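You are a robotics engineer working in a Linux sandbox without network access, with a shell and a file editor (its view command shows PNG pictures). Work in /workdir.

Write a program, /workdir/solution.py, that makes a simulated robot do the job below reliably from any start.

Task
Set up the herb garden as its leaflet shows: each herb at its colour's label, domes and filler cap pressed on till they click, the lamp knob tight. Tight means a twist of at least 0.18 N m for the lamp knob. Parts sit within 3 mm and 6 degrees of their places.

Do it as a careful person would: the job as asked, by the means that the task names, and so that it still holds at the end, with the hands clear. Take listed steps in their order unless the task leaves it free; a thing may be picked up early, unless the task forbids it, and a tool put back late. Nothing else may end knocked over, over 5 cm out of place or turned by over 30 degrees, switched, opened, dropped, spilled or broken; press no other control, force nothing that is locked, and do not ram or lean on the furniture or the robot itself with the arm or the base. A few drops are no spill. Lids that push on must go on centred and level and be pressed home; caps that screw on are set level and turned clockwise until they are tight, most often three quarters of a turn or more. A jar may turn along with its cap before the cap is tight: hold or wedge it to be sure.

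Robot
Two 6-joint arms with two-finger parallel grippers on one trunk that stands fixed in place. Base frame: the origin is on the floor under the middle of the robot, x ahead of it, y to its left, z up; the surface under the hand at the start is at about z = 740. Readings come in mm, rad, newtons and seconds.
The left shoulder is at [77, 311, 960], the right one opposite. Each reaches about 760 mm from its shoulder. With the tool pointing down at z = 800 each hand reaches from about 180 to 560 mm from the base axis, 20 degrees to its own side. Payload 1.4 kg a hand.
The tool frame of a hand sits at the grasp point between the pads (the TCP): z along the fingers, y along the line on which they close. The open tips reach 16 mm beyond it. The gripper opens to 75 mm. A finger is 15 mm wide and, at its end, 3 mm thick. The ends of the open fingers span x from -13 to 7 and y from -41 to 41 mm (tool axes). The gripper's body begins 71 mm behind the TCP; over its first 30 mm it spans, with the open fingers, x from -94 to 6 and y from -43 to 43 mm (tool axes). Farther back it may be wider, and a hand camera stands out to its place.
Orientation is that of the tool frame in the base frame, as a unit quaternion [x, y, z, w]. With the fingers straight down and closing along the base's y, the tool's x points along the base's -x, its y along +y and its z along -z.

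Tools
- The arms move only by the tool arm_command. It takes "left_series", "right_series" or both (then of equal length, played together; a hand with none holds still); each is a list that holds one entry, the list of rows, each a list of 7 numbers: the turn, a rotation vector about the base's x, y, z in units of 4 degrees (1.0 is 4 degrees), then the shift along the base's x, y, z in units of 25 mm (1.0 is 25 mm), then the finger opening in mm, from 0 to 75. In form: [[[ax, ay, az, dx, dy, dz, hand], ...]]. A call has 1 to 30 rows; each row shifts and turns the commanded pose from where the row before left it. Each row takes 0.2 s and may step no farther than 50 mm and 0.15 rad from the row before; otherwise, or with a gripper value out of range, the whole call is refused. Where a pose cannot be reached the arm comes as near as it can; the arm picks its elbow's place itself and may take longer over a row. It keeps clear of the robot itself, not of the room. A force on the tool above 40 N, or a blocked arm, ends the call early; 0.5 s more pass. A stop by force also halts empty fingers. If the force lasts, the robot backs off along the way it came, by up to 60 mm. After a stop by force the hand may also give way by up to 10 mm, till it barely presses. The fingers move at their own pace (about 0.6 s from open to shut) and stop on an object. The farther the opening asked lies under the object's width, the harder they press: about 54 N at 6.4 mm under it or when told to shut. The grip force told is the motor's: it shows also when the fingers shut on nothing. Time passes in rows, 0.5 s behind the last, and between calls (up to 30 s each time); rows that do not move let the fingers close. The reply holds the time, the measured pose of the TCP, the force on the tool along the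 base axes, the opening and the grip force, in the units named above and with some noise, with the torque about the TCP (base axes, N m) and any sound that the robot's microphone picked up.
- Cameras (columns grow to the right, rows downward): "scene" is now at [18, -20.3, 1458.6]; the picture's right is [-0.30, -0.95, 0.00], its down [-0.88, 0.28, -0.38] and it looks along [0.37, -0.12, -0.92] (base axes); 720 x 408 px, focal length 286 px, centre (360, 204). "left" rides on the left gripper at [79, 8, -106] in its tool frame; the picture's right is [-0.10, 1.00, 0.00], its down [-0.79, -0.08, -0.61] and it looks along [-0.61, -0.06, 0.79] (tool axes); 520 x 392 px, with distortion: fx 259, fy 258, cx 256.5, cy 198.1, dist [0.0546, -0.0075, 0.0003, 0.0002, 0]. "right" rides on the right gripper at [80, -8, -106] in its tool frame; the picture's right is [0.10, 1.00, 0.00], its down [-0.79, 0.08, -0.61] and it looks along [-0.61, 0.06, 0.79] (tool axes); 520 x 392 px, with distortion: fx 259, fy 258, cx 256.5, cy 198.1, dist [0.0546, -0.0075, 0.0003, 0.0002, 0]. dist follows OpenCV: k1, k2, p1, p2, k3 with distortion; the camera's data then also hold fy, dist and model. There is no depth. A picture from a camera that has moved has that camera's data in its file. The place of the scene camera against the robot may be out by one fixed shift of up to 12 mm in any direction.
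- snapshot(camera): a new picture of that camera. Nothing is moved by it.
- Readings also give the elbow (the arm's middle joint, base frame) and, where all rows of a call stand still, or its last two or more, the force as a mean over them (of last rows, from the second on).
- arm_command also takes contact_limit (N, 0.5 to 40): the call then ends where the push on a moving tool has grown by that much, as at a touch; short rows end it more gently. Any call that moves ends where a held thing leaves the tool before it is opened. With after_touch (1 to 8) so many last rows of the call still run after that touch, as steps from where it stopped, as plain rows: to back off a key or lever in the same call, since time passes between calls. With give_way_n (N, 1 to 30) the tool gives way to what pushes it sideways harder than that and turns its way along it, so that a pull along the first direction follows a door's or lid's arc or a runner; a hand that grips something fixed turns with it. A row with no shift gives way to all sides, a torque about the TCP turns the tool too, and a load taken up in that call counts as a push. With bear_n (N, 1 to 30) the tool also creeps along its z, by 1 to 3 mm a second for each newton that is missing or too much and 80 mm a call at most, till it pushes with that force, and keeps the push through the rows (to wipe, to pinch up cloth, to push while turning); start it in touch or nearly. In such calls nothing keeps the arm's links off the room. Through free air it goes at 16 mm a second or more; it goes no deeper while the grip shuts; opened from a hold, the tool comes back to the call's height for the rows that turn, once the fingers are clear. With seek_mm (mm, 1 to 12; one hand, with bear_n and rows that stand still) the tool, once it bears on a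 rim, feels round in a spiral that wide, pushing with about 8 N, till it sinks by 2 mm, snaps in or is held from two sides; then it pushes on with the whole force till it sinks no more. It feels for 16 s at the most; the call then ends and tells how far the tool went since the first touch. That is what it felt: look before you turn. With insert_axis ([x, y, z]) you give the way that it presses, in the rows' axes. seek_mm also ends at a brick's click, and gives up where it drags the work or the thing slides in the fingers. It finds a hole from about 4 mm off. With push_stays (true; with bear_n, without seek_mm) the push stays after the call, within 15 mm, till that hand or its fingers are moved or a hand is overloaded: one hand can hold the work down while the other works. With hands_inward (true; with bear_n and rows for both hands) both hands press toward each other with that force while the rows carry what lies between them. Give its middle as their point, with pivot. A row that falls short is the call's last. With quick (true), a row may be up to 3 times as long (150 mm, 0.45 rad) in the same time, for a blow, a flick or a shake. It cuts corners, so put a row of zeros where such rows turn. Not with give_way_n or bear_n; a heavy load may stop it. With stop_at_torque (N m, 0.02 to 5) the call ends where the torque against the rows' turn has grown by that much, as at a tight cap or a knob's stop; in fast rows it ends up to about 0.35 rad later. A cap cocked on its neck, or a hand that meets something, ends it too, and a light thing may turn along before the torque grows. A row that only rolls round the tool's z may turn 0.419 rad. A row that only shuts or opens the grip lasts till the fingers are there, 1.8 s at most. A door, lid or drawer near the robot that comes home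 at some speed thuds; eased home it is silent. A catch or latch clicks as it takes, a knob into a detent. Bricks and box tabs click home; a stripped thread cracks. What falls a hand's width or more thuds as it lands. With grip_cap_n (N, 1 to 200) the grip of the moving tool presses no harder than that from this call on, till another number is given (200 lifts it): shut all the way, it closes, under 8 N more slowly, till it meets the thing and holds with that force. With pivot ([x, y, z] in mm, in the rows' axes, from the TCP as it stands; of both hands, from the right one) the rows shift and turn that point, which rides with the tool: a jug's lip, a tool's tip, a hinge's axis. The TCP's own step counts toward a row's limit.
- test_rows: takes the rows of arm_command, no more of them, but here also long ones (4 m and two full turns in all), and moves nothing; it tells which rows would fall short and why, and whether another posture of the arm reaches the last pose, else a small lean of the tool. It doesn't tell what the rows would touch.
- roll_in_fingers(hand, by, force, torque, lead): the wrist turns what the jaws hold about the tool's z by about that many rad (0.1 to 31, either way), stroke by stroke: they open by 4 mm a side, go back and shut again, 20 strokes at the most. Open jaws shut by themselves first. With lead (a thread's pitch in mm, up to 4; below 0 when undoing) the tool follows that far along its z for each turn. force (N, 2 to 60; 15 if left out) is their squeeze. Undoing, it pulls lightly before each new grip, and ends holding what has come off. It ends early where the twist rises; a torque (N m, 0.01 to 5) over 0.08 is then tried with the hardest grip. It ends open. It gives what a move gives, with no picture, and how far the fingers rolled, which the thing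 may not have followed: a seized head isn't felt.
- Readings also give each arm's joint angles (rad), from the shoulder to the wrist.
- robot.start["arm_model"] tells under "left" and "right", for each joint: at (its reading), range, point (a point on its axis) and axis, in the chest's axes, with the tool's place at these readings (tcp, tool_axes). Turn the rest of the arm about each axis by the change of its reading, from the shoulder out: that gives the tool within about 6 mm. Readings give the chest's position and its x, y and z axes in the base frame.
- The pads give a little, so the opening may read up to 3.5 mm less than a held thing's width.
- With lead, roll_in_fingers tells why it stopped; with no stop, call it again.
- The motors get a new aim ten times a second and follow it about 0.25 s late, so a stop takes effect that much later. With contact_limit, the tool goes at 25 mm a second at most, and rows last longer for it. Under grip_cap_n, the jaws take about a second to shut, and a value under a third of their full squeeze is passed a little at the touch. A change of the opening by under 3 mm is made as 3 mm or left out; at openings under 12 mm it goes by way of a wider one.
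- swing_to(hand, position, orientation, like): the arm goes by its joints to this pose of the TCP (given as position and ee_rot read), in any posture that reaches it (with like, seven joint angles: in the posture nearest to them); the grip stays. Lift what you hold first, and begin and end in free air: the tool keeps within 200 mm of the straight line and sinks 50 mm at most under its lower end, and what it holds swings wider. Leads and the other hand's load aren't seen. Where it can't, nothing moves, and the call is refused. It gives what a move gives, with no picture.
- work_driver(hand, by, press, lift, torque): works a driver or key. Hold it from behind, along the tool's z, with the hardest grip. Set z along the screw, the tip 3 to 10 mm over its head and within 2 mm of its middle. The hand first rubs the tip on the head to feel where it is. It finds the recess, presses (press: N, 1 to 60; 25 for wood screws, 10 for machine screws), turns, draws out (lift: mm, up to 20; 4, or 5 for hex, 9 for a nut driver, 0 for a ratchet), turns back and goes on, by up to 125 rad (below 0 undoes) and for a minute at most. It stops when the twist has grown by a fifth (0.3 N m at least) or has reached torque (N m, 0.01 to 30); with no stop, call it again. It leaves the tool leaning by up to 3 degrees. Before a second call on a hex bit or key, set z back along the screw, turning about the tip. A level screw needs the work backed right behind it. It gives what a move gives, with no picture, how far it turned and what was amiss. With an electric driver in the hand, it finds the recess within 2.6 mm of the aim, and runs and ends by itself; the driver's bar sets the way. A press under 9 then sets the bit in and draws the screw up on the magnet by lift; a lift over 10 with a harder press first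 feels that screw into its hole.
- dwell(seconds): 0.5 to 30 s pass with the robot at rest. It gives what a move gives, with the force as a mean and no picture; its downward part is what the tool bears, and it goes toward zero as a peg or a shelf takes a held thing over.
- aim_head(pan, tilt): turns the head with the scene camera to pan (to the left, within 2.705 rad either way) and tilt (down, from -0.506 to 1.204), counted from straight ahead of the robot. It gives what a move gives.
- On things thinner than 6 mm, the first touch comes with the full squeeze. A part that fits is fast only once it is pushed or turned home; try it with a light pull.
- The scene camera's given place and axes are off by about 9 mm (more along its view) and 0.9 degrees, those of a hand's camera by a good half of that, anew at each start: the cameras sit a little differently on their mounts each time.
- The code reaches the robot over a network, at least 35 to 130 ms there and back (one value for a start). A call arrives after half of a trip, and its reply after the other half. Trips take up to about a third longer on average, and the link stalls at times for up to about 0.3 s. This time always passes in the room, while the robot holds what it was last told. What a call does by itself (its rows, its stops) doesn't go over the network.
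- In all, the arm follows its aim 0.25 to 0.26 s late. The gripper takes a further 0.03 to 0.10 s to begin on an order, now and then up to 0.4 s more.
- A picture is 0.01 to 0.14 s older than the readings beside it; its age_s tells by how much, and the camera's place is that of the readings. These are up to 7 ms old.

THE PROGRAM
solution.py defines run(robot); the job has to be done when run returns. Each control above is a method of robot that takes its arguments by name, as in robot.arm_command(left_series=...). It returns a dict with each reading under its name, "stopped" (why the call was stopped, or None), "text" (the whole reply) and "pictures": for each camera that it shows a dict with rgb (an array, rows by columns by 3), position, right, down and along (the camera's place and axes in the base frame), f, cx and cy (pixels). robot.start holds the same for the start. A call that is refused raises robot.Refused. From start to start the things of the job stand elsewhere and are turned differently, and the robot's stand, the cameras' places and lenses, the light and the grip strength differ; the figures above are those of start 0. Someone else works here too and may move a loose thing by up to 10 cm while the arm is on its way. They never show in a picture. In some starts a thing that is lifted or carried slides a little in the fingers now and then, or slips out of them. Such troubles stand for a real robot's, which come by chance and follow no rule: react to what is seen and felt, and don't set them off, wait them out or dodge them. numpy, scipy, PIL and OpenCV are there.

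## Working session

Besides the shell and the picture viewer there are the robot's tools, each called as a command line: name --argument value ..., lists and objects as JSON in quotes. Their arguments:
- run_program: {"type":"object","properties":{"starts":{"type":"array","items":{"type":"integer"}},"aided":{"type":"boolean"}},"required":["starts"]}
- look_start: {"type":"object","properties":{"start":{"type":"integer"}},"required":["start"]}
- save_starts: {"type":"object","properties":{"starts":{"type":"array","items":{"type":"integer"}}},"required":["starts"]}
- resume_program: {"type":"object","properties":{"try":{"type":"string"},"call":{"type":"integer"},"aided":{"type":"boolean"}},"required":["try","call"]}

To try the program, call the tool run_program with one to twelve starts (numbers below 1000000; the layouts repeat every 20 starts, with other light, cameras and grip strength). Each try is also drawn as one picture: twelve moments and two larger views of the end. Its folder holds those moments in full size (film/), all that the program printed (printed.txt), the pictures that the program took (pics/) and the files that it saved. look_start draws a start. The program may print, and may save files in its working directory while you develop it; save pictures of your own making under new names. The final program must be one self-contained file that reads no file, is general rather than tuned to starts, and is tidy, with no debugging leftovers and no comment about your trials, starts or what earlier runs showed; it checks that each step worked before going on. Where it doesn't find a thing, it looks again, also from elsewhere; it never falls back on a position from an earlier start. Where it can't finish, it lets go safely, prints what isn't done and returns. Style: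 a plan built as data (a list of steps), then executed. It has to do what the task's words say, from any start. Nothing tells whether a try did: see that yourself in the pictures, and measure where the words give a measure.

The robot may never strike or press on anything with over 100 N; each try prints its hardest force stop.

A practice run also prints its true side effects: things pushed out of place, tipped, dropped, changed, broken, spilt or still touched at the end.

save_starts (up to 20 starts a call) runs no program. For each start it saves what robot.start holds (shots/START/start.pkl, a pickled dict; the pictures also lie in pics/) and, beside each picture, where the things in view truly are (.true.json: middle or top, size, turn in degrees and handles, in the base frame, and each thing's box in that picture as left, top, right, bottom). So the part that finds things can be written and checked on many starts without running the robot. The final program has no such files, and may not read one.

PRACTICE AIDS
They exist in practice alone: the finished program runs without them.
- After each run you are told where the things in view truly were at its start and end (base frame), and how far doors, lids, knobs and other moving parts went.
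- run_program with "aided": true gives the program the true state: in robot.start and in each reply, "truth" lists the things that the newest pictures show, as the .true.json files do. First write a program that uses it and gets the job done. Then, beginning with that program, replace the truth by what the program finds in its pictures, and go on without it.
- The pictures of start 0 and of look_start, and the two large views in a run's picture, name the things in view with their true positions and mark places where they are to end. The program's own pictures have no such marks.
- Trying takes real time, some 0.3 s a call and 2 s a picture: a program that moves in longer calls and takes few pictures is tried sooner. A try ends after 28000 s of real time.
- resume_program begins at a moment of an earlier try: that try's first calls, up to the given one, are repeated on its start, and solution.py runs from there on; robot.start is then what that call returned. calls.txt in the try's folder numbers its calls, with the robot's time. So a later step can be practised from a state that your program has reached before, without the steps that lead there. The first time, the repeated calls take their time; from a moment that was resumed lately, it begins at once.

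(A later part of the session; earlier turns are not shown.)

run_program --starts '[12,13,14,15,16,17,18,19,20,21,22,23]' --aided true

```text
start 12: the program ran to its end; ended at 1368 s after 852 calls; force stops 0; side effects: none; picture: runs/033_start12/film.png
truly, at the start (base frame, mm): water pump middle [510.0, 265.0, 771.0], turned -90.0 degrees; pump filter middle [510.0, 191.0, 766.0], turned -90.0 degrees; grow deck middle [393.0, -40.0, 763.0], turned -90.0 degrees; grow basket middle [434.0, 265.0, 773.0], turned -90.0 degrees; basil plug middle [357.0, 118.0, 777.0], turned -90.0 degrees; grow basket middle [434.0, 191.0, 773.0], turned -90.0 degrees; dill plug middle [417.0, 118.0, 777.0], turned -90.0 degrees; grow basket middle [362.0, 265.0, 773.0], turned -90.0 degrees; thyme plug middle [477.0, 118.0, 777.0], turned -90.0 degrees; grow basket middle [362.0, 191.0, 773.0], turned -90.0 degrees; chive plug middle [537.0, 118.0, 777.0], turned -90.0 degrees; lamp mast middle [617.0, 125.0, 833.0], turned -90.0 degrees; grow lamp middle [570.0, -280.0, 762.0], turned -90.0 degrees; filler cap middle [582.0, 265.0, 759.0], turned -90.0 degrees; grow dome middle [360.0, -215.0, 767.0], turned -90.0 degrees; grow dome middle [360.0, -297.0, 767.0], turned -90.0 degrees
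truly, at the end (base frame, mm): grow deck middle [558.0, -36.0, 814.0], turned -89.0 degrees; grow basket middle [532.0, 16.0, 798.0], turned -103.0 degrees; basil plug middle [594.0, 17.0, 806.0], turned -84.0 degrees; grow basket middle [595.0, -87.0, 798.0], turned -104.0 degrees; grow basket middle [533.0, -88.0, 798.0], turned -121.0 degrees; thyme plug middle [532.0, 15.0, 806.0], turned -91.0 degrees; grow basket middle [594.0, 17.0, 798.0], turned -138.0 degrees; chive plug middle [534.0, -88.0, 806.0], turned -45.0 degrees; lamp mast middle [642.0, -34.0, 845.0], turned -89.0 degrees; grow lamp middle [589.0, -35.0, 910.0], turned -90.0 degrees; filler cap middle [514.0, -36.0, 814.0], turned -121.0 degrees; grow dome middle [594.0, 17.0, 833.0], turned -90.0 degrees; grow dome middle [533.0, -88.0, 833.0], turned -74.0 degrees; grow dome middle [532.0, 16.0, 833.0], turned -59.0 degrees; lamp knob middle [641.0, -34.0, 924.0], turned -140.0 degrees; dryer ball middle [597.0, 395.0, 772.0], turned -90.0 degrees
basket into the deck: the dill is not where it was
calls 852 clock 1368 real 3496

start 13: the program ran to its end; ended at 1319 s after 776 calls; force stops 0; side effects: none; picture: runs/033_start13/film.png
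truly, at the start (base frame, mm): water pump middle [510.0, 265.0, 771.0], turned -90.0 degrees; pump filter middle [510.0, 191.0, 766.0], turned -90.0 degrees; grow deck middle [393.0, -40.0, 763.0], turned -90.0 degrees; grow basket middle [434.0, 265.0, 773.0], turned -90.0 degrees; basil plug middle [357.0, 118.0, 777.0], turned -90.0 degrees; grow basket middle [434.0, 191.0, 773.0], turned -90.0 degrees; dill plug middle [417.0, 118.0, 777.0], turned -90.0 degrees; grow basket middle [362.0, 265.0, 773.0], turned -90.0 degrees; thyme plug middle [477.0, 118.0, 777.0], turned -90.0 degrees; grow basket middle [362.0, 191.0, 773.0], turned -90.0 degrees; chive plug middle [537.0, 118.0, 777.0], turned -90.0 degrees; lamp mast middle [617.0, 125.0, 833.0], turned -90.0 degrees; grow lamp middle [570.0, -280.0, 762.0], turned -90.0 degrees; filler cap middle [582.0, 265.0, 759.0], turned -90.0 degrees; grow dome middle [360.0, -215.0, 767.0], turned -90.0 degrees; grow dome middle [360.0, -297.0, 767.0], turned -90.0 degrees
truly, at the end (base frame, mm): grow deck middle [576.0, -31.0, 814.0], turned -88.0 degrees; grow basket middle [548.0, 20.0, 798.0], turned -102.0 degrees; basil plug middle [610.0, 22.0, 806.0], turned -13.0 degrees; grow basket middle [553.0, -84.0, 798.0], turned -119.0 degrees; thyme plug middle [548.0, 20.0, 806.0], turned -91.0 degrees; grow basket middle [610.0, 22.0, 798.0], turned -88.0 degrees; chive plug middle [553.0, -84.0, 806.0], turned -43.0 degrees; lamp mast middle [659.0, -28.0, 845.0], turned -88.0 degrees; grow lamp middle [606.0, -30.0, 910.0], turned -88.0 degrees; filler cap middle [532.0, -33.0, 814.0], turned -119.0 degrees; grow dome middle [610.0, 22.0, 833.0], turned -73.0 degrees; grow dome middle [553.0, -84.0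, 833.0], turned -73.0 degrees; grow dome middle [548.0, 20.0, 833.0], turned -74.0 degrees; lamp knob middle [658.0, -28.0, 924.0], turned -118.0 degrees; dryer ball middle [597.0, 395.0, 772.0], turned -90.0 degrees; wooden tray middle [590.0, -480.0, 756.0], turned -90.0 degrees
calls 776 clock 1319 real 3355

start 14: the program ran to its end; ended at 1480 s after 871 calls; force stops 0; side effects: none; picture: runs/033_start14/film.png
truly, at the start (base frame, mm): water pump middle [510.0, 265.0, 771.0], turned -90.0 degrees; pump filter middle [510.0, 191.0, 766.0], turned -90.0 degrees; grow deck middle [393.0, -40.0, 763.0], turned -90.0 degrees; grow basket middle [434.0, 265.0, 773.0], turned -90.0 degrees; basil plug middle [357.0, 118.0, 777.0], turned -90.0 degrees; grow basket middle [434.0, 191.0, 773.0], turned -90.0 degrees; dill plug middle [417.0, 118.0, 777.0], turned -90.0 degrees; grow basket middle [362.0, 265.0, 773.0], turned -90.0 degrees; thyme plug middle [477.0, 118.0, 777.0], turned -90.0 degrees; grow basket middle [362.0, 191.0, 773.0], turned -90.0 degrees; chive plug middle [537.0, 118.0, 777.0], turned -90.0 degrees; lamp mast middle [617.0, 125.0, 833.0], turned -90.0 degrees; grow lamp middle [570.0, -280.0, 762.0], turned -90.0 degrees; filler cap middle [582.0, 265.0, 759.0], turned -90.0 degrees; grow dome middle [360.0, -215.0, 767.0], turned -90.0 degrees; grow dome middle [360.0, -297.0, 767.0], turned -90.0 degrees
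truly, at the end (base frame, mm): grow deck middle [557.0, -37.0, 814.0], turned -90.0 degrees; grow basket middle [531.0, 15.0, 798.0], turned -105.0 degrees; basil plug middle [593.0, 15.0, 806.0], turned -89.0 degrees; grow basket middle [532.0, -90.0, 798.0], turned -120.0 degrees; thyme plug middle [531.0, 15.0, 806.0], turned -90.0 degrees; grow basket middle [593.0, 15.0, 798.0], turned -89.0 degrees; chive plug middle [532.0, -90.0, 806.0], turned -40.0 degrees; lamp mast middle [641.0, -37.0, 845.0], turned -90.0 degrees; grow lamp middle [587.0, -37.0, 910.0], turned -91.0 degrees; filler cap middle [513.0, -38.0, 814.0], turned -104.0 degrees; grow dome middle [593.0, 15.0, 833.0], turned -14.0 degrees; grow dome middle [532.0, -90.0, 833.0], turned -75.0 degrees; grow dome middle [531.0, 15.0, 833.0], turned -54.0 degrees; lamp knob middle [639.0, -37.0, 924.0], turned -147.0 degrees; dryer ball middle [597.0, 395.0, 772.0], turned -90.0 degrees; wooden tray middle [590.0, -480.0, 756.0], turned -90.0 degrees
herb at its label: the chive has slipped out of the fingers
lamp onto the mast: the right hand does not get to the tank
knob tight: the lamp is not where it was
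calls 871 clock 1480 real 3762

start 15: the program ran to its end; ended at 1028 s after 644 calls; force stops 0; side effects: none; picture: runs/033_start15/film.png
truly, at the start (base frame, mm): water pump middle [510.0, 265.0, 771.0], turned -90.0 degrees; pump filter middle [510.0, 191.0, 766.0], turned -90.0 degrees; grow deck middle [393.0, -40.0, 763.0], turned -90.0 degrees; grow basket middle [434.0, 265.0, 773.0], turned -90.0 degrees; basil plug middle [357.0, 118.0, 777.0], turned -90.0 degrees; grow basket middle [434.0, 191.0, 773.0], turned -90.0 degrees; dill plug middle [417.0, 118.0, 777.0], turned -90.0 degrees; grow basket middle [362.0, 265.0, 773.0], turned -90.0 degrees; thyme plug middle [477.0, 118.0, 777.0], turned -90.0 degrees; grow basket middle [362.0, 191.0, 773.0], turned -90.0 degrees; chive plug middle [537.0, 118.0, 777.0], turned -90.0 degrees; lamp mast middle [617.0, 125.0, 833.0], turned -90.0 degrees; grow lamp middle [570.0, -280.0, 762.0], turned -90.0 degrees; filler cap middle [582.0, 265.0, 759.0], turned -90.0 degrees; grow dome middle [360.0, -215.0, 767.0], turned -90.0 degrees; grow dome middle [360.0, -297.0, 767.0], turned -90.0 degrees
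truly, at the end (base frame, mm): grow deck middle [392.0, -37.0, 814.0], turned -89.0 degrees; grow basket middle [365.0, 15.0, 798.0], turned -117.0 degrees; basil plug middle [427.0, 16.0, 806.0], turned -92.0 degrees; grow basket middle [427.0, 16.0, 798.0], turned -12.0 degrees; dill plug middle [429.0, -87.0, 806.0], turned -109.0 degrees; grow basket middle [367.0, -90.0, 798.0], turned -120.0 degrees; thyme plug middle [365.0, 15.0, 806.0], turned -86.0 degrees; grow basket middle [429.0, -88.0, 798.0], turned -134.0 degrees; chive plug middle [367.0, -90.0, 806.0], turned -43.0 degrees; lamp mast middle [524.0, 44.0, 756.0], turned -48.0 degrees; grow lamp middle [570.0, -280.0, 762.0], turned -90.0 degrees; filler cap middle [348.0, -38.0, 814.0], turned -77.0 degrees; grow dome middle [427.0, 16.0, 833.0], turned -92.0 degrees; grow dome middle [367.0, -90.0, 833.0], turned -75.0 degrees; grow dome middle [429.0, -88.0, 833.0], turned -75.0 degrees; grow dome middle [365.0, 15.0, 833.0], turned -59.0 degrees
basket into the deck: the basket is not where it was
basket into the deck: the left arm does not reach
mast into its socket: the left arm does not reach
mast into its socket: no hand can take the mast where it lies
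mast into its socket: no hand can take the mast where it lies
mast into its socket: no hand can take the mast where it lies
mast into its socket: no hand can take the mast where it lies
GAVE UP at 19 mast into its socket
calls 644 clock 1028 real 2352

start 16: the program ran to its end; ended at 1233 s after 714 calls; force stops 0; side effects: none; picture: runs/033_start16/film.png
truly, at the start (base frame, mm): water pump middle [510.0, 265.0, 771.0], turned -90.0 degrees; pump filter middle [510.0, 191.0, 766.0], turned -90.0 degrees; grow deck middle [393.0, -40.0, 763.0], turned -90.0 degrees; grow basket middle [434.0, 265.0, 773.0], turned -90.0 degrees; basil plug middle [357.0, 118.0, 777.0], turned -90.0 degrees; grow basket middle [434.0, 191.0, 773.0], turned -90.0 degrees; dill plug middle [417.0, 118.0, 777.0], turned -90.0 degrees; grow basket middle [362.0, 265.0, 773.0], turned -90.0 degrees; thyme plug middle [477.0, 118.0, 777.0], turned -90.0 degrees; grow basket middle [362.0, 191.0, 773.0], turned -90.0 degrees; chive plug middle [537.0, 118.0, 777.0], turned -90.0 degrees; lamp mast middle [617.0, 125.0, 833.0], turned -90.0 degrees; grow lamp middle [570.0, -280.0, 762.0], turned -90.0 degrees; filler cap middle [582.0, 265.0, 759.0], turned -90.0 degrees; grow dome middle [360.0, -215.0, 767.0], turned -90.0 degrees; grow dome middle [360.0, -297.0, 767.0], turned -90.0 degrees
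truly, at the end (base frame, mm): grow deck middle [395.0, -34.0, 814.0], turned -90.0 degrees; grow basket middle [370.0, 19.0, 798.0], turned -106.0 degrees; basil plug middle [431.0, 18.0, 806.0], turned -137.0 degrees; grow basket middle [430.0, -86.0, 798.0], turned -122.0 degrees; dill plug middle [430.0, -86.0, 806.0], turned -108.0 degrees; grow basket middle [369.0, -85.0, 798.0], turned -142.0 degrees; thyme plug middle [370.0, 19.0, 806.0], turned -91.0 degrees; grow basket middle [431.0, 18.0, 798.0], turned -90.0 degrees; chive plug middle [369.0, -85.0, 806.0], turned -42.0 degrees; lamp mast middle [442.0, -415.0, 753.0], turned -4.0 degrees; grow lamp middle [570.0, -280.0, 762.0], turned -90.0 degrees; filler cap middle [351.0, -33.0, 814.0], turned -119.0 degrees; grow dome middle [431.0, 18.0, 833.0], turned -91.0 degrees; grow dome middle [369.0, -85.0, 833.0], turned -74.0 degrees; grow dome middle [430.0, -86.0, 833.0], turned -75.0 degrees; grow dome middle [370.0, 19.0, 833.0], turned -60.0 degrees
lift the deck aside: the deck is not where it was
herb at its label: the basil is not where it was
mast into its socket: the right hand does not get to the mast
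mast into its socket: the fingers missed the mast
mast into its socket: the fingers missed the mast
mast into its socket: the fingers missed the mast
mast into its socket: the fingers missed the mast
GAVE UP at 19 mast into its socket
calls 714 clock 1233 real 2976

start 17: the program ran to its end; ended at 1322 s after 769 calls; force stops 0; side effects: none; picture: runs/033_start17/film.png
truly, at the start (base frame, mm): water pump middle [510.0, 265.0, 771.0], turned -90.0 degrees; pump filter middle [510.0, 191.0, 766.0], turned -90.0 degrees; grow deck middle [393.0, -40.0, 763.0], turned -90.0 degrees; grow basket middle [434.0, 265.0, 773.0], turned -90.0 degrees; basil plug middle [357.0, 118.0, 777.0], turned -90.0 degrees; grow basket middle [434.0, 191.0, 773.0], turned -90.0 degrees; dill plug middle [417.0, 118.0, 777.0], turned -90.0 degrees; grow basket middle [362.0, 265.0, 773.0], turned -90.0 degrees; thyme plug middle [477.0, 118.0, 777.0], turned -90.0 degrees; grow basket middle [362.0, 191.0, 773.0], turned -90.0 degrees; chive plug middle [537.0, 118.0, 777.0], turned -90.0 degrees; lamp mast middle [617.0, 125.0, 833.0], turned -90.0 degrees; grow lamp middle [570.0, -280.0, 762.0], turned -90.0 degrees; filler cap middle [582.0, 265.0, 759.0], turned -90.0 degrees; grow dome middle [360.0, -215.0, 767.0], turned -90.0 degrees; grow dome middle [360.0, -297.0, 767.0], turned -90.0 degrees
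truly, at the end (base frame, mm): grow deck middle [554.0, -32.0, 814.0], turned -88.0 degrees; grow basket middle [526.0, 20.0, 798.0], turned -104.0 degrees; basil plug middle [588.0, 21.0, 806.0], turned -90.0 degrees; grow basket middle [591.0, -83.0, 798.0], turned -103.0 degrees; grow basket middle [530.0, -84.0, 798.0], turned -119.0 degrees; thyme plug middle [527.0, 20.0, 806.0], turned -89.0 degrees; grow basket middle [588.0, 21.0, 798.0], turned -89.0 degrees; chive plug middle [530.0, -84.0, 806.0], turned -108.0 degrees; lamp mast middle [637.0, -29.0, 845.0], turned -88.0 degrees; grow lamp middle [584.0, -31.0, 910.0], turned -88.0 degrees; filler cap middle [510.0, -33.0, 814.0], turned -104.0 degrees; grow dome middle [588.0, 21.0, 833.0], turned -81.0 degrees; grow dome middle [530.0, -84.0, 833.0], turned -73.0 degrees; grow dome middle [526.0, 20.0, 833.0], turned -59.0 degrees; lamp knob middle [636.0, -29.0, 924.0], turned -158.0 degrees; dryer ball middle [597.0, 395.0, 772.0], turned -90.0 degrees
calls 769 clock 1322 real 3429

start 18: the program ran to its end; ended at 2657 s after 1248 calls; force stops 0; side effects: none; picture: runs/033_start18/film.png
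truly, at the start (base frame, mm): water pump middle [510.0, 265.0, 771.0], turned -90.0 degrees; pump filter middle [510.0, 191.0, 766.0], turned -90.0 degrees; grow deck middle [393.0, -40.0, 763.0], turned -90.0 degrees; grow basket middle [434.0, 265.0, 773.0], turned -90.0 degrees; basil plug middle [357.0, 118.0, 777.0], turned -90.0 degrees; grow basket middle [434.0, 191.0, 773.0], turned -90.0 degrees; dill plug middle [417.0, 118.0, 777.0], turned -90.0 degrees; grow basket middle [362.0, 265.0, 773.0], turned -90.0 degrees; thyme plug middle [477.0, 118.0, 777.0], turned -90.0 degrees; grow basket middle [362.0, 191.0, 773.0], turned -90.0 degrees; chive plug middle [537.0, 118.0, 777.0], turned -90.0 degrees; lamp mast middle [617.0, 125.0, 833.0], turned -90.0 degrees; grow lamp middle [570.0, -280.0, 762.0], turned -90.0 degrees; filler cap middle [582.0, 265.0, 759.0], turned -90.0 degrees; grow dome middle [360.0, -215.0, 767.0], turned -90.0 degrees; grow dome middle [360.0, -297.0, 767.0], turned -90.0 degrees
truly, at the end (base frame, mm): pump filter middle [590.0, -190.0, 756.0], turned 0.0 degrees; grow deck middle [552.0, -39.0, 814.0], turned -89.0 degrees; grow basket middle [526.0, 12.0, 798.0], turned -104.0 degrees; basil plug middle [587.0, 13.0, 806.0], turned -89.0 degrees; grow basket middle [588.0, -91.0, 798.0], turned -105.0 degrees; grow basket middle [526.0, -92.0, 798.0], turned -120.0 degrees; thyme plug middle [526.0, 12.0, 806.0], turned -133.0 degrees; grow basket middle [587.0, 13.0, 798.0], turned -92.0 degrees; chive plug middle [527.0, -92.0, 806.0], turned -122.0 degrees; lamp mast middle [635.0, -38.0, 845.0], turned -89.0 degrees; grow lamp middle [582.0, -38.0, 910.0], turned -90.0 degrees; filler cap middle [508.0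, -40.0, 814.0], turned -121.0 degrees; grow dome middle [587.0, 13.0, 833.0], turned -91.0 degrees; grow dome middle [526.0, -92.0, 833.0], turned 27.0 degrees; grow dome middle [526.0, 12.0, 833.0], turned -60.0 degrees; lamp knob middle [634.0, -38.0, 924.0], turned -46.0 degrees
filter into the tank: the filter is not to be found
filter into the tank: the filter is not to be found
filter into the tank: the filter is not to be found
filter into the tank: the filter is not to be found
filter into the tank: the filter is not to be found
GAVE UP at 3 filter into the tank
calls 1248 clock 2656 real 4672

start 19: the program ran to its end; ended at 1371 s after 715 calls; force stops 0; side effects: none; picture: runs/033_start19/film.png
truly, at the start (base frame, mm): water pump middle [510.0, 265.0, 771.0], turned -90.0 degrees; pump filter middle [510.0, 191.0, 766.0], turned -90.0 degrees; grow deck middle [393.0, -40.0, 763.0], turned -90.0 degrees; grow basket middle [434.0, 265.0, 773.0], turned -90.0 degrees; basil plug middle [357.0, 118.0, 777.0], turned -90.0 degrees; grow basket middle [434.0, 191.0, 773.0], turned -90.0 degrees; dill plug middle [417.0, 118.0, 777.0], turned -90.0 degrees; grow basket middle [362.0, 265.0, 773.0], turned -90.0 degrees; thyme plug middle [477.0, 118.0, 777.0], turned -90.0 degrees; grow basket middle [362.0, 191.0, 773.0], turned -90.0 degrees; chive plug middle [537.0, 118.0, 777.0], turned -90.0 degrees; lamp mast middle [617.0, 125.0, 833.0], turned -90.0 degrees; grow lamp middle [570.0, -280.0, 762.0], turned -90.0 degrees; filler cap middle [582.0, 265.0, 759.0], turned -90.0 degrees; grow dome middle [360.0, -215.0, 767.0], turned -90.0 degrees; grow dome middle [360.0, -297.0, 767.0], turned -90.0 degrees
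truly, at the end (base frame, mm): grow deck middle [396.0, -33.0, 814.0], turned -90.0 degrees; grow basket middle [370.0, 19.0, 798.0], turned -106.0 degrees; basil plug middle [431.0, 19.0, 806.0], turned -91.0 degrees; grow basket middle [432.0, -84.0, 798.0], turned -165.0 degrees; dill plug middle [433.0, -84.0, 806.0], turned -120.0 degrees; grow basket middle [370.0, -85.0, 798.0], turned -119.0 degrees; thyme plug middle [370.0, 20.0, 806.0], turned -91.0 degrees; grow basket middle [431.0, 20.0, 798.0], turned -90.0 degrees; chive plug middle [371.0, -85.0, 806.0], turned -44.0 degrees; lamp mast middle [607.0, 11.0, 756.0], turned -90.0 degrees; grow lamp middle [570.0, -280.0, 762.0], turned -90.0 degrees; filler cap middle [352.0, -33.0, 814.0], turned 155.0 degrees; grow dome middle [431.0, 20.0, 833.0], turned -90.0 degrees; grow dome middle [370.0, -85.0, 833.0], turned -74.0 degrees; grow dome middle [432.0, -84.0, 833.0], turned -75.0 degrees; grow dome middle [370.0, 19.0, 833.0], turned -60.0 degrees
basket into the deck: the basket has slipped out of the fingers
mast into its socket: the left arm does not reach
mast into its socket: the left arm does not reach
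mast into its socket: the left arm does not reach
mast into its socket: the left arm does not reach
mast into its socket: the left arm does not reach
GAVE UP at 19 mast into its socket
calls 715 clock 1371 real 2750

start 20: the program ran to its end; ended at 2667 s after 1465 calls; force stops 0; side effects: none; picture: runs/033_start20/film.png
truly, at the start (base frame, mm): water pump middle [510.0, 265.0, 771.0], turned -90.0 degrees; pump filter middle [510.0, 191.0, 766.0], turned -90.0 degrees; grow deck middle [393.0, -40.0, 763.0], turned -90.0 degrees; grow basket middle [434.0, 265.0, 773.0], turned -90.0 degrees; basil plug middle [357.0, 118.0, 777.0], turned -90.0 degrees; grow basket middle [434.0, 191.0, 773.0], turned -90.0 degrees; dill plug middle [417.0, 118.0, 777.0], turned -90.0 degrees; grow basket middle [362.0, 265.0, 773.0], turned -90.0 degrees; thyme plug middle [477.0, 118.0, 777.0], turned -90.0 degrees; grow basket middle [362.0, 191.0, 773.0], turned -90.0 degrees; chive plug middle [537.0, 118.0, 777.0], turned -90.0 degrees; lamp mast middle [617.0, 125.0, 833.0], turned -90.0 degrees; grow lamp middle [570.0, -280.0, 762.0], turned -90.0 degrees; filler cap middle [582.0, 265.0, 759.0], turned -90.0 degrees; grow dome middle [360.0, -215.0, 767.0], turned -90.0 degrees; grow dome middle [360.0, -297.0, 767.0], turned -90.0 degrees
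truly, at the end (base frame, mm): grow deck middle [555.0, -31.0, 814.0], turned -88.0 degrees; grow basket middle [527.0, 21.0, 798.0], turned -102.0 degrees; basil plug middle [588.0, 22.0, 806.0], turned -89.0 degrees; grow basket middle [450.0, 86.0, 766.0], turned -111.0 degrees; dill plug middle [592.0, -82.0, 783.0], turned -119.0 degrees; grow basket middle [531.0, -84.0, 798.0], turned -140.0 degrees; thyme plug middle [527.0, 21.0, 806.0], turned -76.0 degrees; grow basket middle [588.0, 23.0, 798.0], turned -87.0 degrees; chive plug middle [532.0, -84.0, 806.0], turned -43.0 degrees; lamp mast middle [639.0, -28.0, 845.0], turned -88.0 degrees; grow lamp middle [586.0, -30.0, 910.0], turned -88.0 degrees; filler cap middle [511.0, -33.0, 814.0], turned -103.0 degrees; grow dome middle [531.0, -84.0, 833.0], turned -88.0 degrees; grow dome middle [527.0, 21.0, 833.0], turned -58.0 degrees; grow dome middle [588.0, 23.0, 833.0], turned 11.0 degrees; grow dome middle [440.0, -297.0, 767.0], turned -90.0 degrees
basket into the deck: no hand can take the basket where it lies
basket into the deck: no hand can take the basket where it lies
basket into the deck: no hand can take the basket where it lies
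basket into the deck: no hand can take the basket where it lies
basket into the deck: no hand can take the basket where it lies
GAVE UP at 7 basket into the deck
herb at its label: the dill is not in its place
herb at its label: the dill is not to be found
herb at its label: the dill is not to be found
herb at its label: the dill is not to be found
herb at its label: the dill is not to be found
herb at its label: the dill is not to be found
GAVE UP at 11 herb at its label
dome pressed on: the dome does not click
dome pressed on: the dome does not click
dome pressed on: the dome does not click
dome pressed on: the dome does not click
dome pressed on: the dome does not click
dome pressed on: the dome does not click
GAVE UP at 15 dome pressed on
calls 1465 clock 2667 real 5444

start 21: the program ran to its end; ended at 1365 s after 792 calls; force stops 0; side effects: none; picture: runs/033_start21/film.png
truly, at the start (base frame, mm): water pump middle [510.0, 265.0, 771.0], turned -90.0 degrees; pump filter middle [510.0, 191.0, 766.0], turned -90.0 degrees; grow deck middle [393.0, -40.0, 763.0], turned -90.0 degrees; grow basket middle [434.0, 265.0, 773.0], turned -90.0 degrees; basil plug middle [357.0, 118.0, 777.0], turned -90.0 degrees; grow basket middle [434.0, 191.0, 773.0], turned -90.0 degrees; dill plug middle [417.0, 118.0, 777.0], turned -90.0 degrees; grow basket middle [362.0, 265.0, 773.0], turned -90.0 degrees; thyme plug middle [477.0, 118.0, 777.0], turned -90.0 degrees; grow basket middle [362.0, 191.0, 773.0], turned -90.0 degrees; chive plug middle [537.0, 118.0, 777.0], turned -90.0 degrees; lamp mast middle [617.0, 125.0, 833.0], turned -90.0 degrees; grow lamp middle [570.0, -280.0, 762.0], turned -90.0 degrees; filler cap middle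 [582.0, 265.0, 759.0], turned -90.0 degrees; grow dome middle [360.0, -215.0, 767.0], turned -90.0 degrees; grow dome middle [360.0, -297.0, 767.0], turned -90.0 degrees
truly, at the end (base frame, mm): grow deck middle [554.0, -35.0, 814.0], turned -89.0 degrees; grow basket middle [527.0, 16.0, 798.0], turned -119.0 degrees; basil plug middle [588.0, 18.0, 806.0], turned -89.0 degrees; grow basket middle [590.0, -86.0, 798.0], turned -106.0 degrees; dill plug middle [590.0, -86.0, 806.0], turned -120.0 degrees; grow basket middle [529.0, -87.0, 798.0], turned -120.0 degrees; thyme plug middle [527.0, 16.0, 806.0], turned -91.0 degrees; grow basket middle [588.0, 17.0, 798.0], turned -87.0 degrees; chive plug middle [528.0, -88.0, 806.0], turned -29.0 degrees; lamp mast middle [638.0, -33.0, 845.0], turned -89.0 degrees; grow lamp middle [585.0, -34.0, 910.0], turned -89.0 degrees; filler cap middle [510.0, -36.0, 814.0], turned -103.0 degrees; grow dome middle [588.0, 17.0, 833.0], turned -73.0 degrees; grow dome middle [529.0, -87.0, 833.0], turned -74.0 degrees; grow dome middle [590.0, -86.0, 833.0], turned -41.0 degrees; grow dome middle [527.0, 16.0, 833.0], turned -79.0 degrees
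filler cap pressed on: the cap is not where it was
calls 792 clock 1365 real 3380

start 22: the program ran to its end; ended at 1267 s after 762 calls; force stops 0; side effects: none; picture: runs/033_start22/film.png
truly, at the start (base frame, mm): water pump middle [510.0, 265.0, 771.0], turned -90.0 degrees; pump filter middle [510.0, 191.0, 766.0], turned -90.0 degrees; grow deck middle [393.0, -40.0, 763.0], turned -90.0 degrees; grow basket middle [434.0, 265.0, 773.0], turned -90.0 degrees; basil plug middle [357.0, 118.0, 777.0], turned -90.0 degrees; grow basket middle [434.0, 191.0, 773.0], turned -90.0 degrees; dill plug middle [417.0, 118.0, 777.0], turned -90.0 degrees; grow basket middle [362.0, 265.0, 773.0], turned -90.0 degrees; thyme plug middle [477.0, 118.0, 777.0], turned -90.0 degrees; grow basket middle [362.0, 191.0, 773.0], turned -90.0 degrees; chive plug middle [537.0, 118.0, 777.0], turned -90.0 degrees; lamp mast middle [617.0, 125.0, 833.0], turned -90.0 degrees; grow lamp middle [570.0, -280.0, 762.0], turned -90.0 degrees; filler cap middle [582.0, 265.0, 759.0], turned -90.0 degrees; grow dome middle [360.0, -215.0, 767.0], turned -90.0 degrees; grow dome middle [360.0, -297.0, 767.0], turned -90.0 degrees
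truly, at the end (base frame, mm): grow deck middle [556.0, -35.0, 814.0], turned -90.0 degrees; grow basket middle [531.0, 17.0, 798.0], turned -98.0 degrees; basil plug middle [593.0, 17.0, 806.0], turned -91.0 degrees; grow basket middle [591.0, -87.0, 798.0], turned -107.0 degrees; grow basket middle [530.0, -86.0, 798.0], turned -121.0 degrees; thyme plug middle [531.0, 17.0, 806.0], turned -91.0 degrees; grow basket middle [593.0, 17.0, 798.0], turned -91.0 degrees; chive plug middle [530.0, -86.0, 806.0], turned -46.0 degrees; lamp mast middle [640.0, -35.0, 845.0], turned -90.0 degrees; grow lamp middle [587.0, -34.0, 910.0], turned -91.0 degrees; filler cap middle [512.0, -34.0, 814.0], turned -64.0 degrees; grow dome middle [593.0, 17.0, 833.0], turned -91.0 degrees; grow dome middle [530.0, -86.0, 833.0], turned -76.0 degrees; grow dome middle [531.0, 17.0, 833.0], turned 11.0 degrees; lamp knob middle [638.0, -35.0, 924.0], turned -150.0 degrees; dryer ball middle [597.0, 395.0, 772.0], turned -90.0 degrees
calls 762 clock 1267 real 3197

start 23: the program ran to its end; ended at 1021 s after 615 calls; force stops 0; side effects: none; picture: runs/033_start23/film.png
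truly, at the start (base frame, mm): water pump middle [510.0, 265.0, 771.0], turned -90.0 degrees; pump filter middle [510.0, 191.0, 766.0], turned -90.0 degrees; grow deck middle [393.0, -40.0, 763.0], turned -90.0 degrees; grow basket middle [434.0, 265.0, 773.0], turned -90.0 degrees; basil plug middle [357.0, 118.0, 777.0], turned -90.0 degrees; grow basket middle [434.0, 191.0, 773.0], turned -90.0 degrees; dill plug middle [417.0, 118.0, 777.0], turned -90.0 degrees; grow basket middle [362.0, 265.0, 773.0], turned -90.0 degrees; thyme plug middle [477.0, 118.0, 777.0], turned -90.0 degrees; grow basket middle [362.0, 191.0, 773.0], turned -90.0 degrees; chive plug middle [537.0, 118.0, 777.0], turned -90.0 degrees; lamp mast middle [617.0, 125.0, 833.0], turned -90.0 degrees; grow lamp middle [570.0, -280.0, 762.0], turned -90.0 degrees; filler cap middle [582.0, 265.0, 759.0], turned -90.0 degrees; grow dome middle [360.0, -215.0, 767.0], turned -90.0 degrees; grow dome middle [360.0, -297.0, 767.0], turned -90.0 degrees
truly, at the end (base frame, mm): water pump middle [618.0, 241.0, 771.0], turned -110.0 degrees; grow deck middle [399.0, -35.0, 814.0], turned -90.0 degrees; grow basket middle [373.0, 17.0, 798.0], turned -108.0 degrees; basil plug middle [340.0, 80.0, 760.0], turned 47.0 degrees; grow basket middle [437.0, -87.0, 798.0], turned -105.0 degrees; dill plug middle [437.0, -88.0, 806.0], turned -102.0 degrees; grow basket middle [374.0, -87.0, 798.0], turned -119.0 degrees; thyme plug middle [374.0, 17.0, 806.0], turned -90.0 degrees; grow basket middle [435.0, 17.0, 798.0], turned -91.0 degrees; chive plug middle [374.0, -87.0, 806.0], turned -45.0 degrees; lamp mast middle [492.0, 15.0, 800.0], turned -55.0 degrees; grow lamp middle [570.0,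 -280.0, 762.0], turned -90.0 degrees; filler cap middle [355.0, -35.0, 814.0], turned -105.0 degrees; grow dome middle [435.0, 17.0, 833.0], turned -91.0 degrees; grow dome middle [374.0, -87.0, 833.0], turned -74.0 degrees; grow dome middle [437.0, -87.0, 833.0], turned -73.0 degrees
pump into the tank: the left arm does not reach
pump into the tank: the left arm does not reach
pump into the tank: the left arm does not reach
pump into the tank: the left arm does not reach
pump into the tank: the left arm does not reach
GAVE UP at 4 pump into the tank
herb at its label: no hand can take the basil where it lies
herb at its label: no hand can take the basil where it lies
herb at its label: no hand can take the basil where it lies
herb at its label: no hand can take the basil where it lies
herb at its label: no hand can take the basil where it lies
GAVE UP at 12 herb at its label
mast into its socket: no hand can take the mast where it lies
mast into its socket: no hand can take the mast where it lies
mast into its socket: no hand can take the mast where it lies
mast into its socket: no hand can take the mast where it lies
mast into its socket: no hand can take the mast where it lies
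GAVE UP at 19 mast into its socket
calls 615 clock 1021 real 2214
```

```bash
cd /workdir; f(){ awk -v s="$2" '/^== STEP/{p=($3==s)} p' runs/033_start$1/log.txt | grep -E "DROPPED|SOUGHT|TURN|GAVE|^P [a-z].*:|P  ?second|STOP" | cut -c1-170 | head -${3:-14}; }; for a in "15 19" "16 19" "19 19" "23 19" "23 4" "23 12" "20 7" "18 3"; do echo "== $a"; f $a; done
```

```text
== 15 19
DROPPED mast row 4 of 17 [574.   69.5 870.1]
P mast into its socket: (forced) the mast has slipped
P mast into its socket: the left arm does not reach
P  second 1.1 [590.8 100 758.1] 90
SOUGHT mast True at [528.2 44 758.4] lean 90 true [527.2 44.8 753.9]
P mast into its socket: no hand can take the mast where it lies
P mast into its socket: no hand can take the mast where it lies
P mast into its socket: no hand can take the mast where it lies
P mast into its socket: no hand can take the mast where it lies
P GAVE UP at 19 mast into its socket
== 16 19
DROPPED mast row 8 of 17 [525.   14.6 906. ]
P mast into its socket: (forced) the mast has slipped
P  second 1.04 [566 26 776.6] 97
SOUGHT mast True at [573.6 -56.9 765.9] lean 97 true [552.8 -34.6 761]
TURN mast r lean 97>3 tilt 35>-60 yaw 92>-69 w14 to [384 -197.6 749.6]
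P mast into its socket: the right hand does not get to the mast
TURN mast r lean 97>3 tilt -25>70 yaw -91>-3 w14 to [441.4 -332.9 749.6]
P mast into its socket: the fingers missed the mast
P  second 0.77 [505.9 -426.3 850.3] 2
P  second 1.11 [439.2 -417.6 770.7] 82
SOUGHT mast True at [445.3 -334.5 781.6] lean 82 true [442.6 -415.2 753]
TURN mast r lean 82>2 tilt -35>45 yaw 87>28 w14 to [416.2 171.2 749.5]
P mast into its socket: the fingers missed the mast
P  second 1.08 [442.4 -420.8 758] 81
== 19 19
DROPPED mast row 12 of 17 [491.6 -20.8 912.5]
P mast into its socket: (forced) the mast has slipped
P  second 0.82 [516 10.5 748.6] 0
P  second 0.79 [496.3 -21.9 760.7] 93
P  second 0.8 [512.8 307.3 821.6] 109
P mast into its socket: the left arm does not reach
P mast into its socket: the left arm does not reach
P  second 0.8 [527.7 43.2 760.2] 92
P mast into its socket: the left arm does not reach
P mast into its socket: the left arm does not reach
P mast into its socket: the left arm does not reach
P GAVE UP at 19 mast into its socket
== 23 19
DROPPED mast row 14 of 17 [487.5 -34.7 913.7]
P mast into its socket: (forced) the mast has slipped
P  second 0.96 [538 70.6 756.6] 60
SOUGHT mast True at [492.3 13.9 798.4] lean 60 true [493.1 14.4 799.8]
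P mast into its socket: no hand can take the mast where it lies
P mast into its socket: no hand can take the mast where it lies
P mast into its socket: no hand can take the mast where it lies
P mast into its socket: no hand can take the mast where it lies
P mast into its socket: no hand can take the mast where it lies
P GAVE UP at 19 mast into its socket
== 23 4
DROPPED pump row 15 of 26 [418.2  27.8 845.6]
P pump into the tank: (forced) the pump has slipped
P  second 1.02 [478.2 101.7 763.3] 90
SOUGHT pump True at [477.9 79.7 763.3] lean 90 true [477.5 80.3 762.8]
TURN pump l lean 90>95 tilt 25>20 yaw -91>84 w40 to [507.4 161.2 765.5]
P  second 1.06 [506.6 161 763.2] 90
SOUGHT pump True at [509 182.9 763.1] lean 90 true [509.5 182.6 762.8]
TURN pump l lean 90>25 tilt -30>35 yaw 84>-18 w40 to [621 241.2 754.8]
P pump into the tank: the left arm does not reach
P pump into the tank: the left arm does not reach
P pump into the tank: the left arm does not reach
P pump into the tank: the left arm does not reach
P pump into the tank: the left arm does not reach
P GAVE UP at 4 pump into the tank
== 23 12
DROPPED basil row 10 of 13 [436.6  16.  871.7]
P herb at its label: (forced) the basil has slipped
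P  second 0.69 [438.5 -86.9 777.1] 1
P  second 1.16 [320.6 97.5 756.8] 83
SOUGHT basil True at [341 78.7 760.4] lean 83 true [340.5 78 759.8]
P herb at its label: no hand can take the basil where it lies
P herb at its label: no hand can take the basil where it lies
P herb at its label: no hand can take the basil where it lies
P herb at its label: no hand can take the basil where it lies
P herb at its label: no hand can take the basil where it lies
P GAVE UP at 12 herb at its label
== 20 7
DROPPED basket row 10 of 24 [435.4  45.9 852.3]
P basket into the deck: (forced) the basket has slipped
P  second 1.19 [432 97.7 759.3] 78
SOUGHT basket True at [451.6 85.2 764.2] lean 78 true [452.1 85.3 764.4]
P basket into the deck: no hand can take the basket where it lies
P basket into the deck: no hand can take the basket where it lies
P basket into the deck: no hand can take the basket where it lies
P basket into the deck: no hand can take the basket where it lies
P basket into the deck: no hand can take the basket where it lies
P GAVE UP at 7 basket into the deck
== 18 3
DROPPED filter row 13 of 25 [423.3  -9.6 834.9]
P filter into the tank: (forced) the filter has slipped
P  second 1.13 [441.5 92.9 753.9] 91
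SOUGHT filter True at [458.3 90.5 753.6] lean 91 true [458.2 90.6 753.3]
TURN thyme l lean 0>0 tilt -0>-0 yaw 16>-12 w25 to [484 207.7 746.3]
TURN filter r lean 91>90 tilt 25>-5 yaw 82>-35 w34 to [506.8 -146.3 760.8]
P  second 1.23 [483.6 -170.4 751.8] 90
SOUGHT filter True at [493.3 -156.4 751.7] lean 90 true [492.6 -156.8 753.3]
TURN filter r lean 90>90 tilt -0>-5 yaw -35>131 w34 to [606.1 -174.4 754.7]
P  second 0.68 [582.9 -197.2 752.6] 90
P  second 0.64 [582.5 -197.3 753] 90
P  second 0.58 [607.1 -175.8 754.4] 88
P  second 0.6 [606.9 -173.3 754.9] 90
P  second 0.63 [607.7 -173.8 755.8] 91
```

```bash
cd /workdir; cat dev/mont.py | head -20; ls runs/033_start15 runs/033_start15/film; python - <<'E'
import cv2,glob,numpy as np
ims=[]
for s in (15,16,19,23,20,18):
    f=sorted(glob.glob(f'/workdir/runs/033_start{s}/film/*'))
    print(s,f[-1],cv2.imread(f[-1]).shape)
E
```

```text
import sys,cv2,numpy as np
# usage: mont.py out cols scale rot files...
out,cols,sc,rot=sys.argv[1],int(sys.argv[2]),float(sys.argv[3]),int(sys.argv[4])
ims=[]
for f in sys.argv[5:]:
    im=cv2.imread(f)
    if rot and 'scene' not in f: im=im[::-1,::-1].copy()
    im=cv2.resize(im,None,fx=sc,fy=sc,interpolation=cv2.INTER_CUBIC if sc>1 else cv2.INTER_AREA)
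    cv2.putText(im,f.split('/')[-1][:-4],(3,14),0,0.5,(0,255,255),1)
    ims.append(im)
h=max(i.shape[0] for i in ims); w=max(i.shape[1] for i in ims)
rows=(len(ims)+cols-1)//cols
M=np.zeros((rows*h,cols*w,3),np.uint8)
for k,i in enumerate(ims): M[k//cols*h:k//cols*h+i.shape[0],k%cols*w:k%cols*w+i.shape[1]]=i
cv2.imwrite(out,M)
runs/033_start15:
calls.txt
film
film.png
log.txt
looks
pics
printed.txt
solution.py
start.pkl
state0.pkl
state1.pkl
state10.pkl
state11.pkl
state12.pkl
state13.pkl
state14.pkl
state15.pkl
state16.pkl
state17.pkl
state18.pkl
state19.pkl
state2.pkl
state3.pkl
state4.pkl
state5.pkl
state6.pkl
state7.pkl
state8.pkl
state9.pkl

runs/033_start15/film:
00_0s.png
01_40s.png
02_92s.png
03_118s.png
04_166s.png
05_239s.png
06_339s.png
07_476s.png
08_666s.png
09_787s.png
10_921s.png
11_1028s.png
15 /workdir/runs/033_start15/film/11_1028s.png (400, 640, 3)
16 /workdir/runs/033_start16/film/11_1233s.png (400, 640, 3)
19 /workdir/runs/033_start19/film/11_1371s.png (400, 640, 3)
23 /workdir/runs/033_start23/film/11_1021s.png (400, 640, 3)
20 /workdir/runs/033_start20/film/11_2667s.png (400, 640, 3)
18 /workdir/runs/033_start18/film/11_2657s.png (400, 640, 3)
```

```bash
cd /workdir; python dev/mont.py pics/m.png 3 1 0 runs/033_start{15,16,19,23,20,18}/film/11_*.png
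```

```text
(no output)
```

View /workdir/pics/m.png

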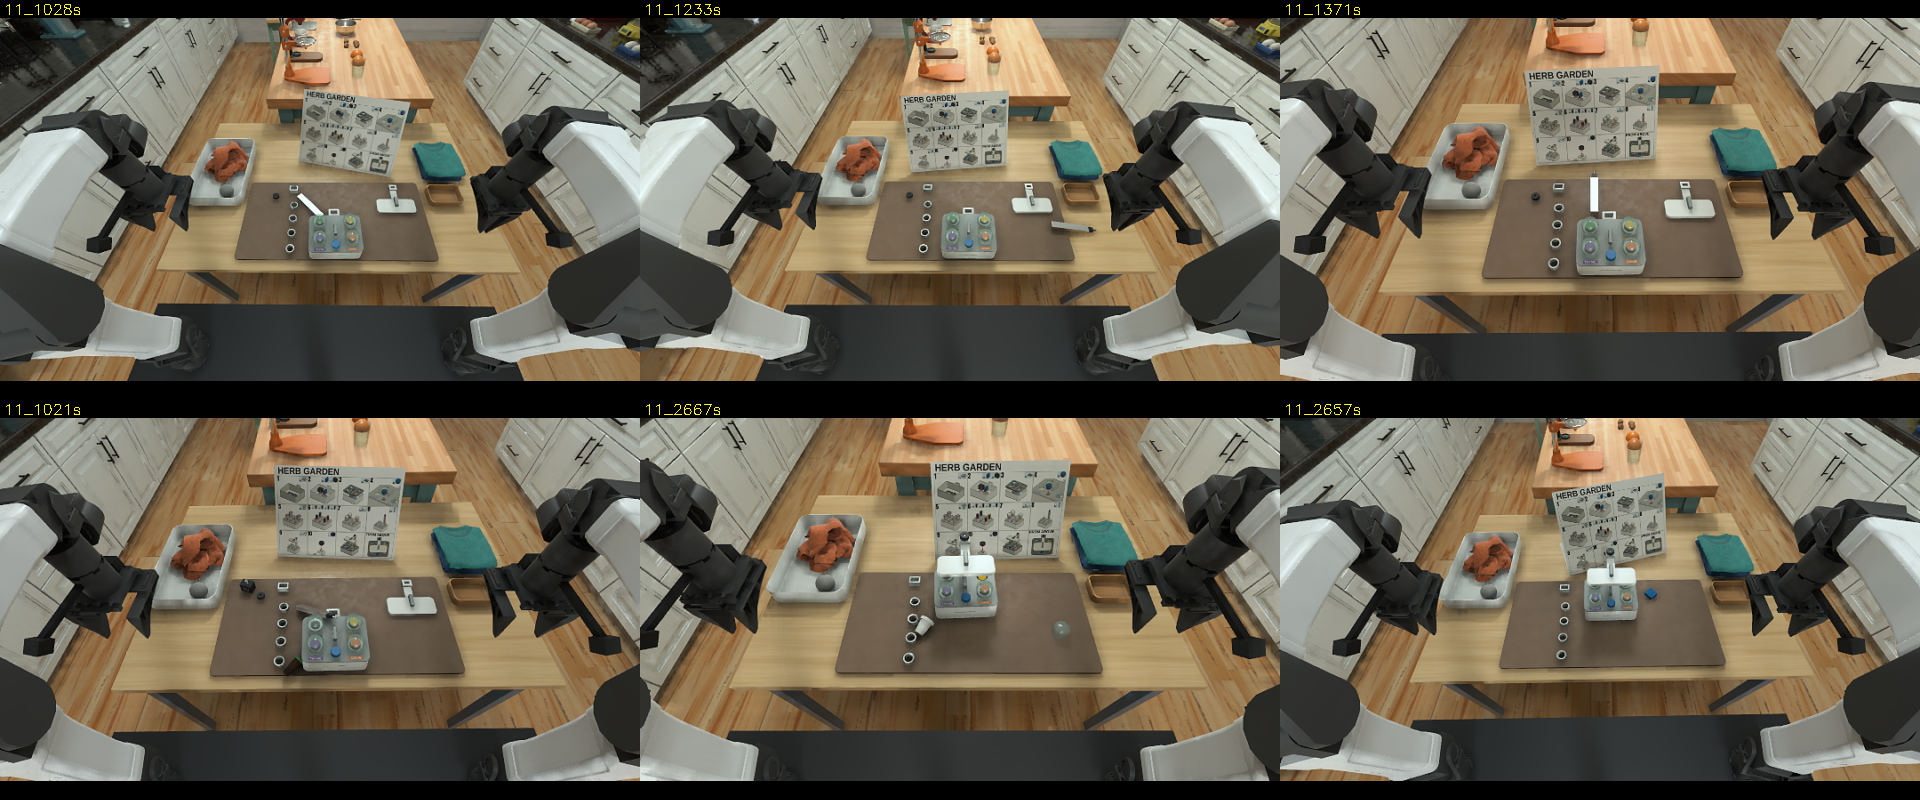

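```bash
cd /workdir; for d in runs/0{2,3}*; do if [ -f $d/printed.txt ]; then n=$(grep -c . $d/printed.txt); grep -H "has slipped out" $d/printed.txt | sed 's/.printed.txt//; s/runs.//; s/has slipped.*//' ; fi; done | cut -c1-80 | tr '\n' ';'; echo; for d in runs/0{2,3}*; do [ -f $d/calls.txt ] && echo -n "${d#runs/}:$(wc -l < $d/calls.txt) "; done | sed 's/_start/_/g'
```

```text
025_start7:lamp onto the mast: the lamp ;028_start25:basket into the deck: the basket ;028_start30:herb at its label: the chive ;028_start30:herb at its label: the chive ;030_start33:lift the deck aside: the deck ;030_start34:pump into the tank: the pump ;030_start35:lift the deck aside: the deck ;030_start35:basket into the deck: the basket ;030_start38:lift the deck aside: the deck ;030_start38:lamp onto the mast: the lamp ;030_start39:lift the deck aside: the deck ;033_start14:herb at its label: the chive ;033_start19:basket into the deck: the basket ;
020_0:949 021_0:940 022_0:940 023_0:951 024_1:883 024_13:679 024_14:680 024_15:484 024_16:820 024_17:355 024_18:708 024_19:687 024_2:651 024_3:930 024_4:570 024_5:172 025_0:896 025_10:800 025_11:278 025_12:766 025_13:842 025_2:809 025_4:840 025_5:971 025_6:785 025_7:1074 025_8:756 025_9:875 026_5:340 027_5:353 028_20:884 028_21:880 028_22:152 028_23:1057 028_24:933 028_25:703 028_26:936 028_27:1297 028_28:1493 028_29:246 028_30:1352 028_31:431 029_0:173 029_1:185 029_2:196 029_4:180 030_32:771 030_33:243 030_34:812 030_35:826 030_36:737 030_37:738 030_38:819 030_39:803 030_40:802 030_41:204 030_42:725 030_43:742 031_33:50 031_39:62 031_41:34 032_0:155 032_1:159 032_10:139 032_11:151 032_2:148 032_3:162 032_4:151 032_5:178 032_6:141 032_7:179 032_8:156 032_9:155 033_12:852 033_13:776 033_14:871 033_15:644 033_16:714 033_17:769 033_18:1248 033_19:715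 033_20:1465 033_21:792 033_22:762 033_23:615 
```

```bash
cd /workdir; awk '/^== STEP/{p=($3==4)} p' runs/033_start23/log.txt | tail -12 | cut -c1-170; awk '/^== STEP/{p=($3==19)} p' runs/033_start19/log.txt | sed -n '6,26p' | sed -E 's/ fix\[[^]]*\]//' | cut -c1-130;  awk '/^== STEP/{p=($3==3)} p' runs/033_start18/log.txt | sed -n '/turn filter r lean 90>90/I,$p' | sed -n '8,22p' | sed -E 's/ fix\[[^]]*\]//' | cut -c1-150
```

```text
145 275s take l tcp[511 186 829] y83 t-30 fix[-0.2 -1.5 0.1 -0.1 0 -0.1] w53.4 0.90 | pump 0.83/93 d[0.1 0.2 0] E:pum[-0.5 0.5 0.2]
149 280s take l tcp[511 187 772] y84 t-30 fix[0.5 -0.6 0.4 0 -0.1 -0] w53.4 0.90 | pump 0.94/127 d[-0.1 -0.2 -0.1] E:pum[-0.5 0.4 0.2]
151 282s take l tcp[512 187 772] y84 t-30 fix[0.4 0.3 0.2 0.1 -0.1 0] w39.8 0.88 | pump 0.82/108 d[-0.1 -0.1 -0.9] E:pum[-0.3 1 0.1]
155 292s put_down l tcp[620 238 804] y-17 t35 fix[-0.8 -1.4 -0.8 -0.1 0.2 -0.1] w39.8 0.85 | pump 0.85/108 rel[220.9 270.5 26.5] E:pum[0.9 0.6 0.4]
157 295s put_down l tcp[622 239 787] y-18 t35 fix[0.2 0.1 0.1 -0.1 0 0] w39.8 0.85 | pump 0.88/108 rel[223.2 271.3 10.3] E:pum[0 0.3 0.2]
159 296s put_down l tcp[622 241 787] y-18 t35 fix[0 0.3 -0.2 0 0 0] w39.8 0.84 | pump 0.88/108 rel[223.4 272.8 10.1] E:pum[0.2 -0.3 -0.1]
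P pump into the tank: the left arm does not reach
P pump into the tank: the left arm does not reach
P pump into the tank: the left arm does not reach
P pump into the tank: the left arm does not reach
P pump into the tank: the left arm does not reach
P GAVE UP at 4 pump into the tank
DROPPED mast row 12 of 17 [491.6 -20.8 912.5]
P mast into its socket: (forced) the mast has slipped
646 1072s glance r tcp[491 -22 896] y63 t13 w75.0 0.82
P  glance [491.6 -20.8 779.4] [0.75, 0.74, 0.73, 0.68, 0.65]
648 1080s glance r tcp[491 -19 901] y5 t11 w75.0 0.92
P  glance [491.6 -20.8 779.4] [0.83, 0.76, 0.76, 0.72, 0.72]
651 1094s glance l tcp[525 19 918] y-3 t21 w74.8 0.92
P  second 0.82 [516 10.5 748.6] 0
653 1098s glance l tcp[410 47 901] y-6 t0 w74.8 0.90
P  glance [409.6 46.6 779.4] [0.86, 0.82, 0.69, 0.67, 0.65]
656 1113s glance r tcp[572 -5 871] y4 t25 w75.0 0.73
P  second 0.79 [496.3 -21.9 760.7] 93
659 1127s glance l tcp[576 47 898] y-53 t23 w74.8 0.74
P  glance [575.6 46.6 779.4] [0.74, 0.73, 0.72, 0.69, 0.68]
662 1140s glance r tcp[412 -114 900] y59 t-0 w75.0 0.92
P  glance [409.6 -113.6 779.4] [0.72, 0.66, 0.52, 0.46, 0.43]
664 1149s glance r tcp[574 -112 899] y-8 t18 w75.0 0.93
P  glance [575.6 -113.6 779.4] [0.68, 0.62, 0.58, 0.57, 0.57]
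667 1161s glance l tcp[409 207 900] y15 t-0 w74.8 0.92
P  glance [409.6 206.7 779.4] [0.76, 0.69, 0.67, 0.65, 0.64]
669 1170s glance l tcp[590 317 999] y-25 t24 w74.8 0.91
157 294s glance r tcp[596 -183 999] y39 t28 w75.0 0.88
P  glance [594.4 -184.6 776.3] [0.18]
159 298s glance r tcp[596 -184 993] y-13 t28 w75.0 0.96
P  glance [594.4 -184.6 776.3] [0.18]
161 303s glance r tcp[575 -112 898] y48 t21 w75.0 0.91
P  glance [576.1 -112.7 776.3] [0.18]
163 309s glance r tcp[576 -272 896] y-26 t13 w75.0 0.95
P  glance [576.1 -272.8 776.3] [1.19, 1.19, 1.18, 1.18, 1.14]
165 316s glance r tcp[595 -185 993] y38 t28 w75.0 0.87
P  second 0.68 [582.9 -197.2 752.6] 90
167 320s glance r tcp[409 -114 895] y59 t-0 w75.0 0.82
P  glance [409.4 -112.7 776.3] [0.88, 0.74, 0.62, 0.59, 0.56]
169 328s glance r tcp[594 -184 996] y-13 t28 w75.0 0.91
P  second 0.64 [582.5 -197.3 753] 90
171 332s glance r tcp[411 -272 899] y-25 t0 w75.0 0.86
```

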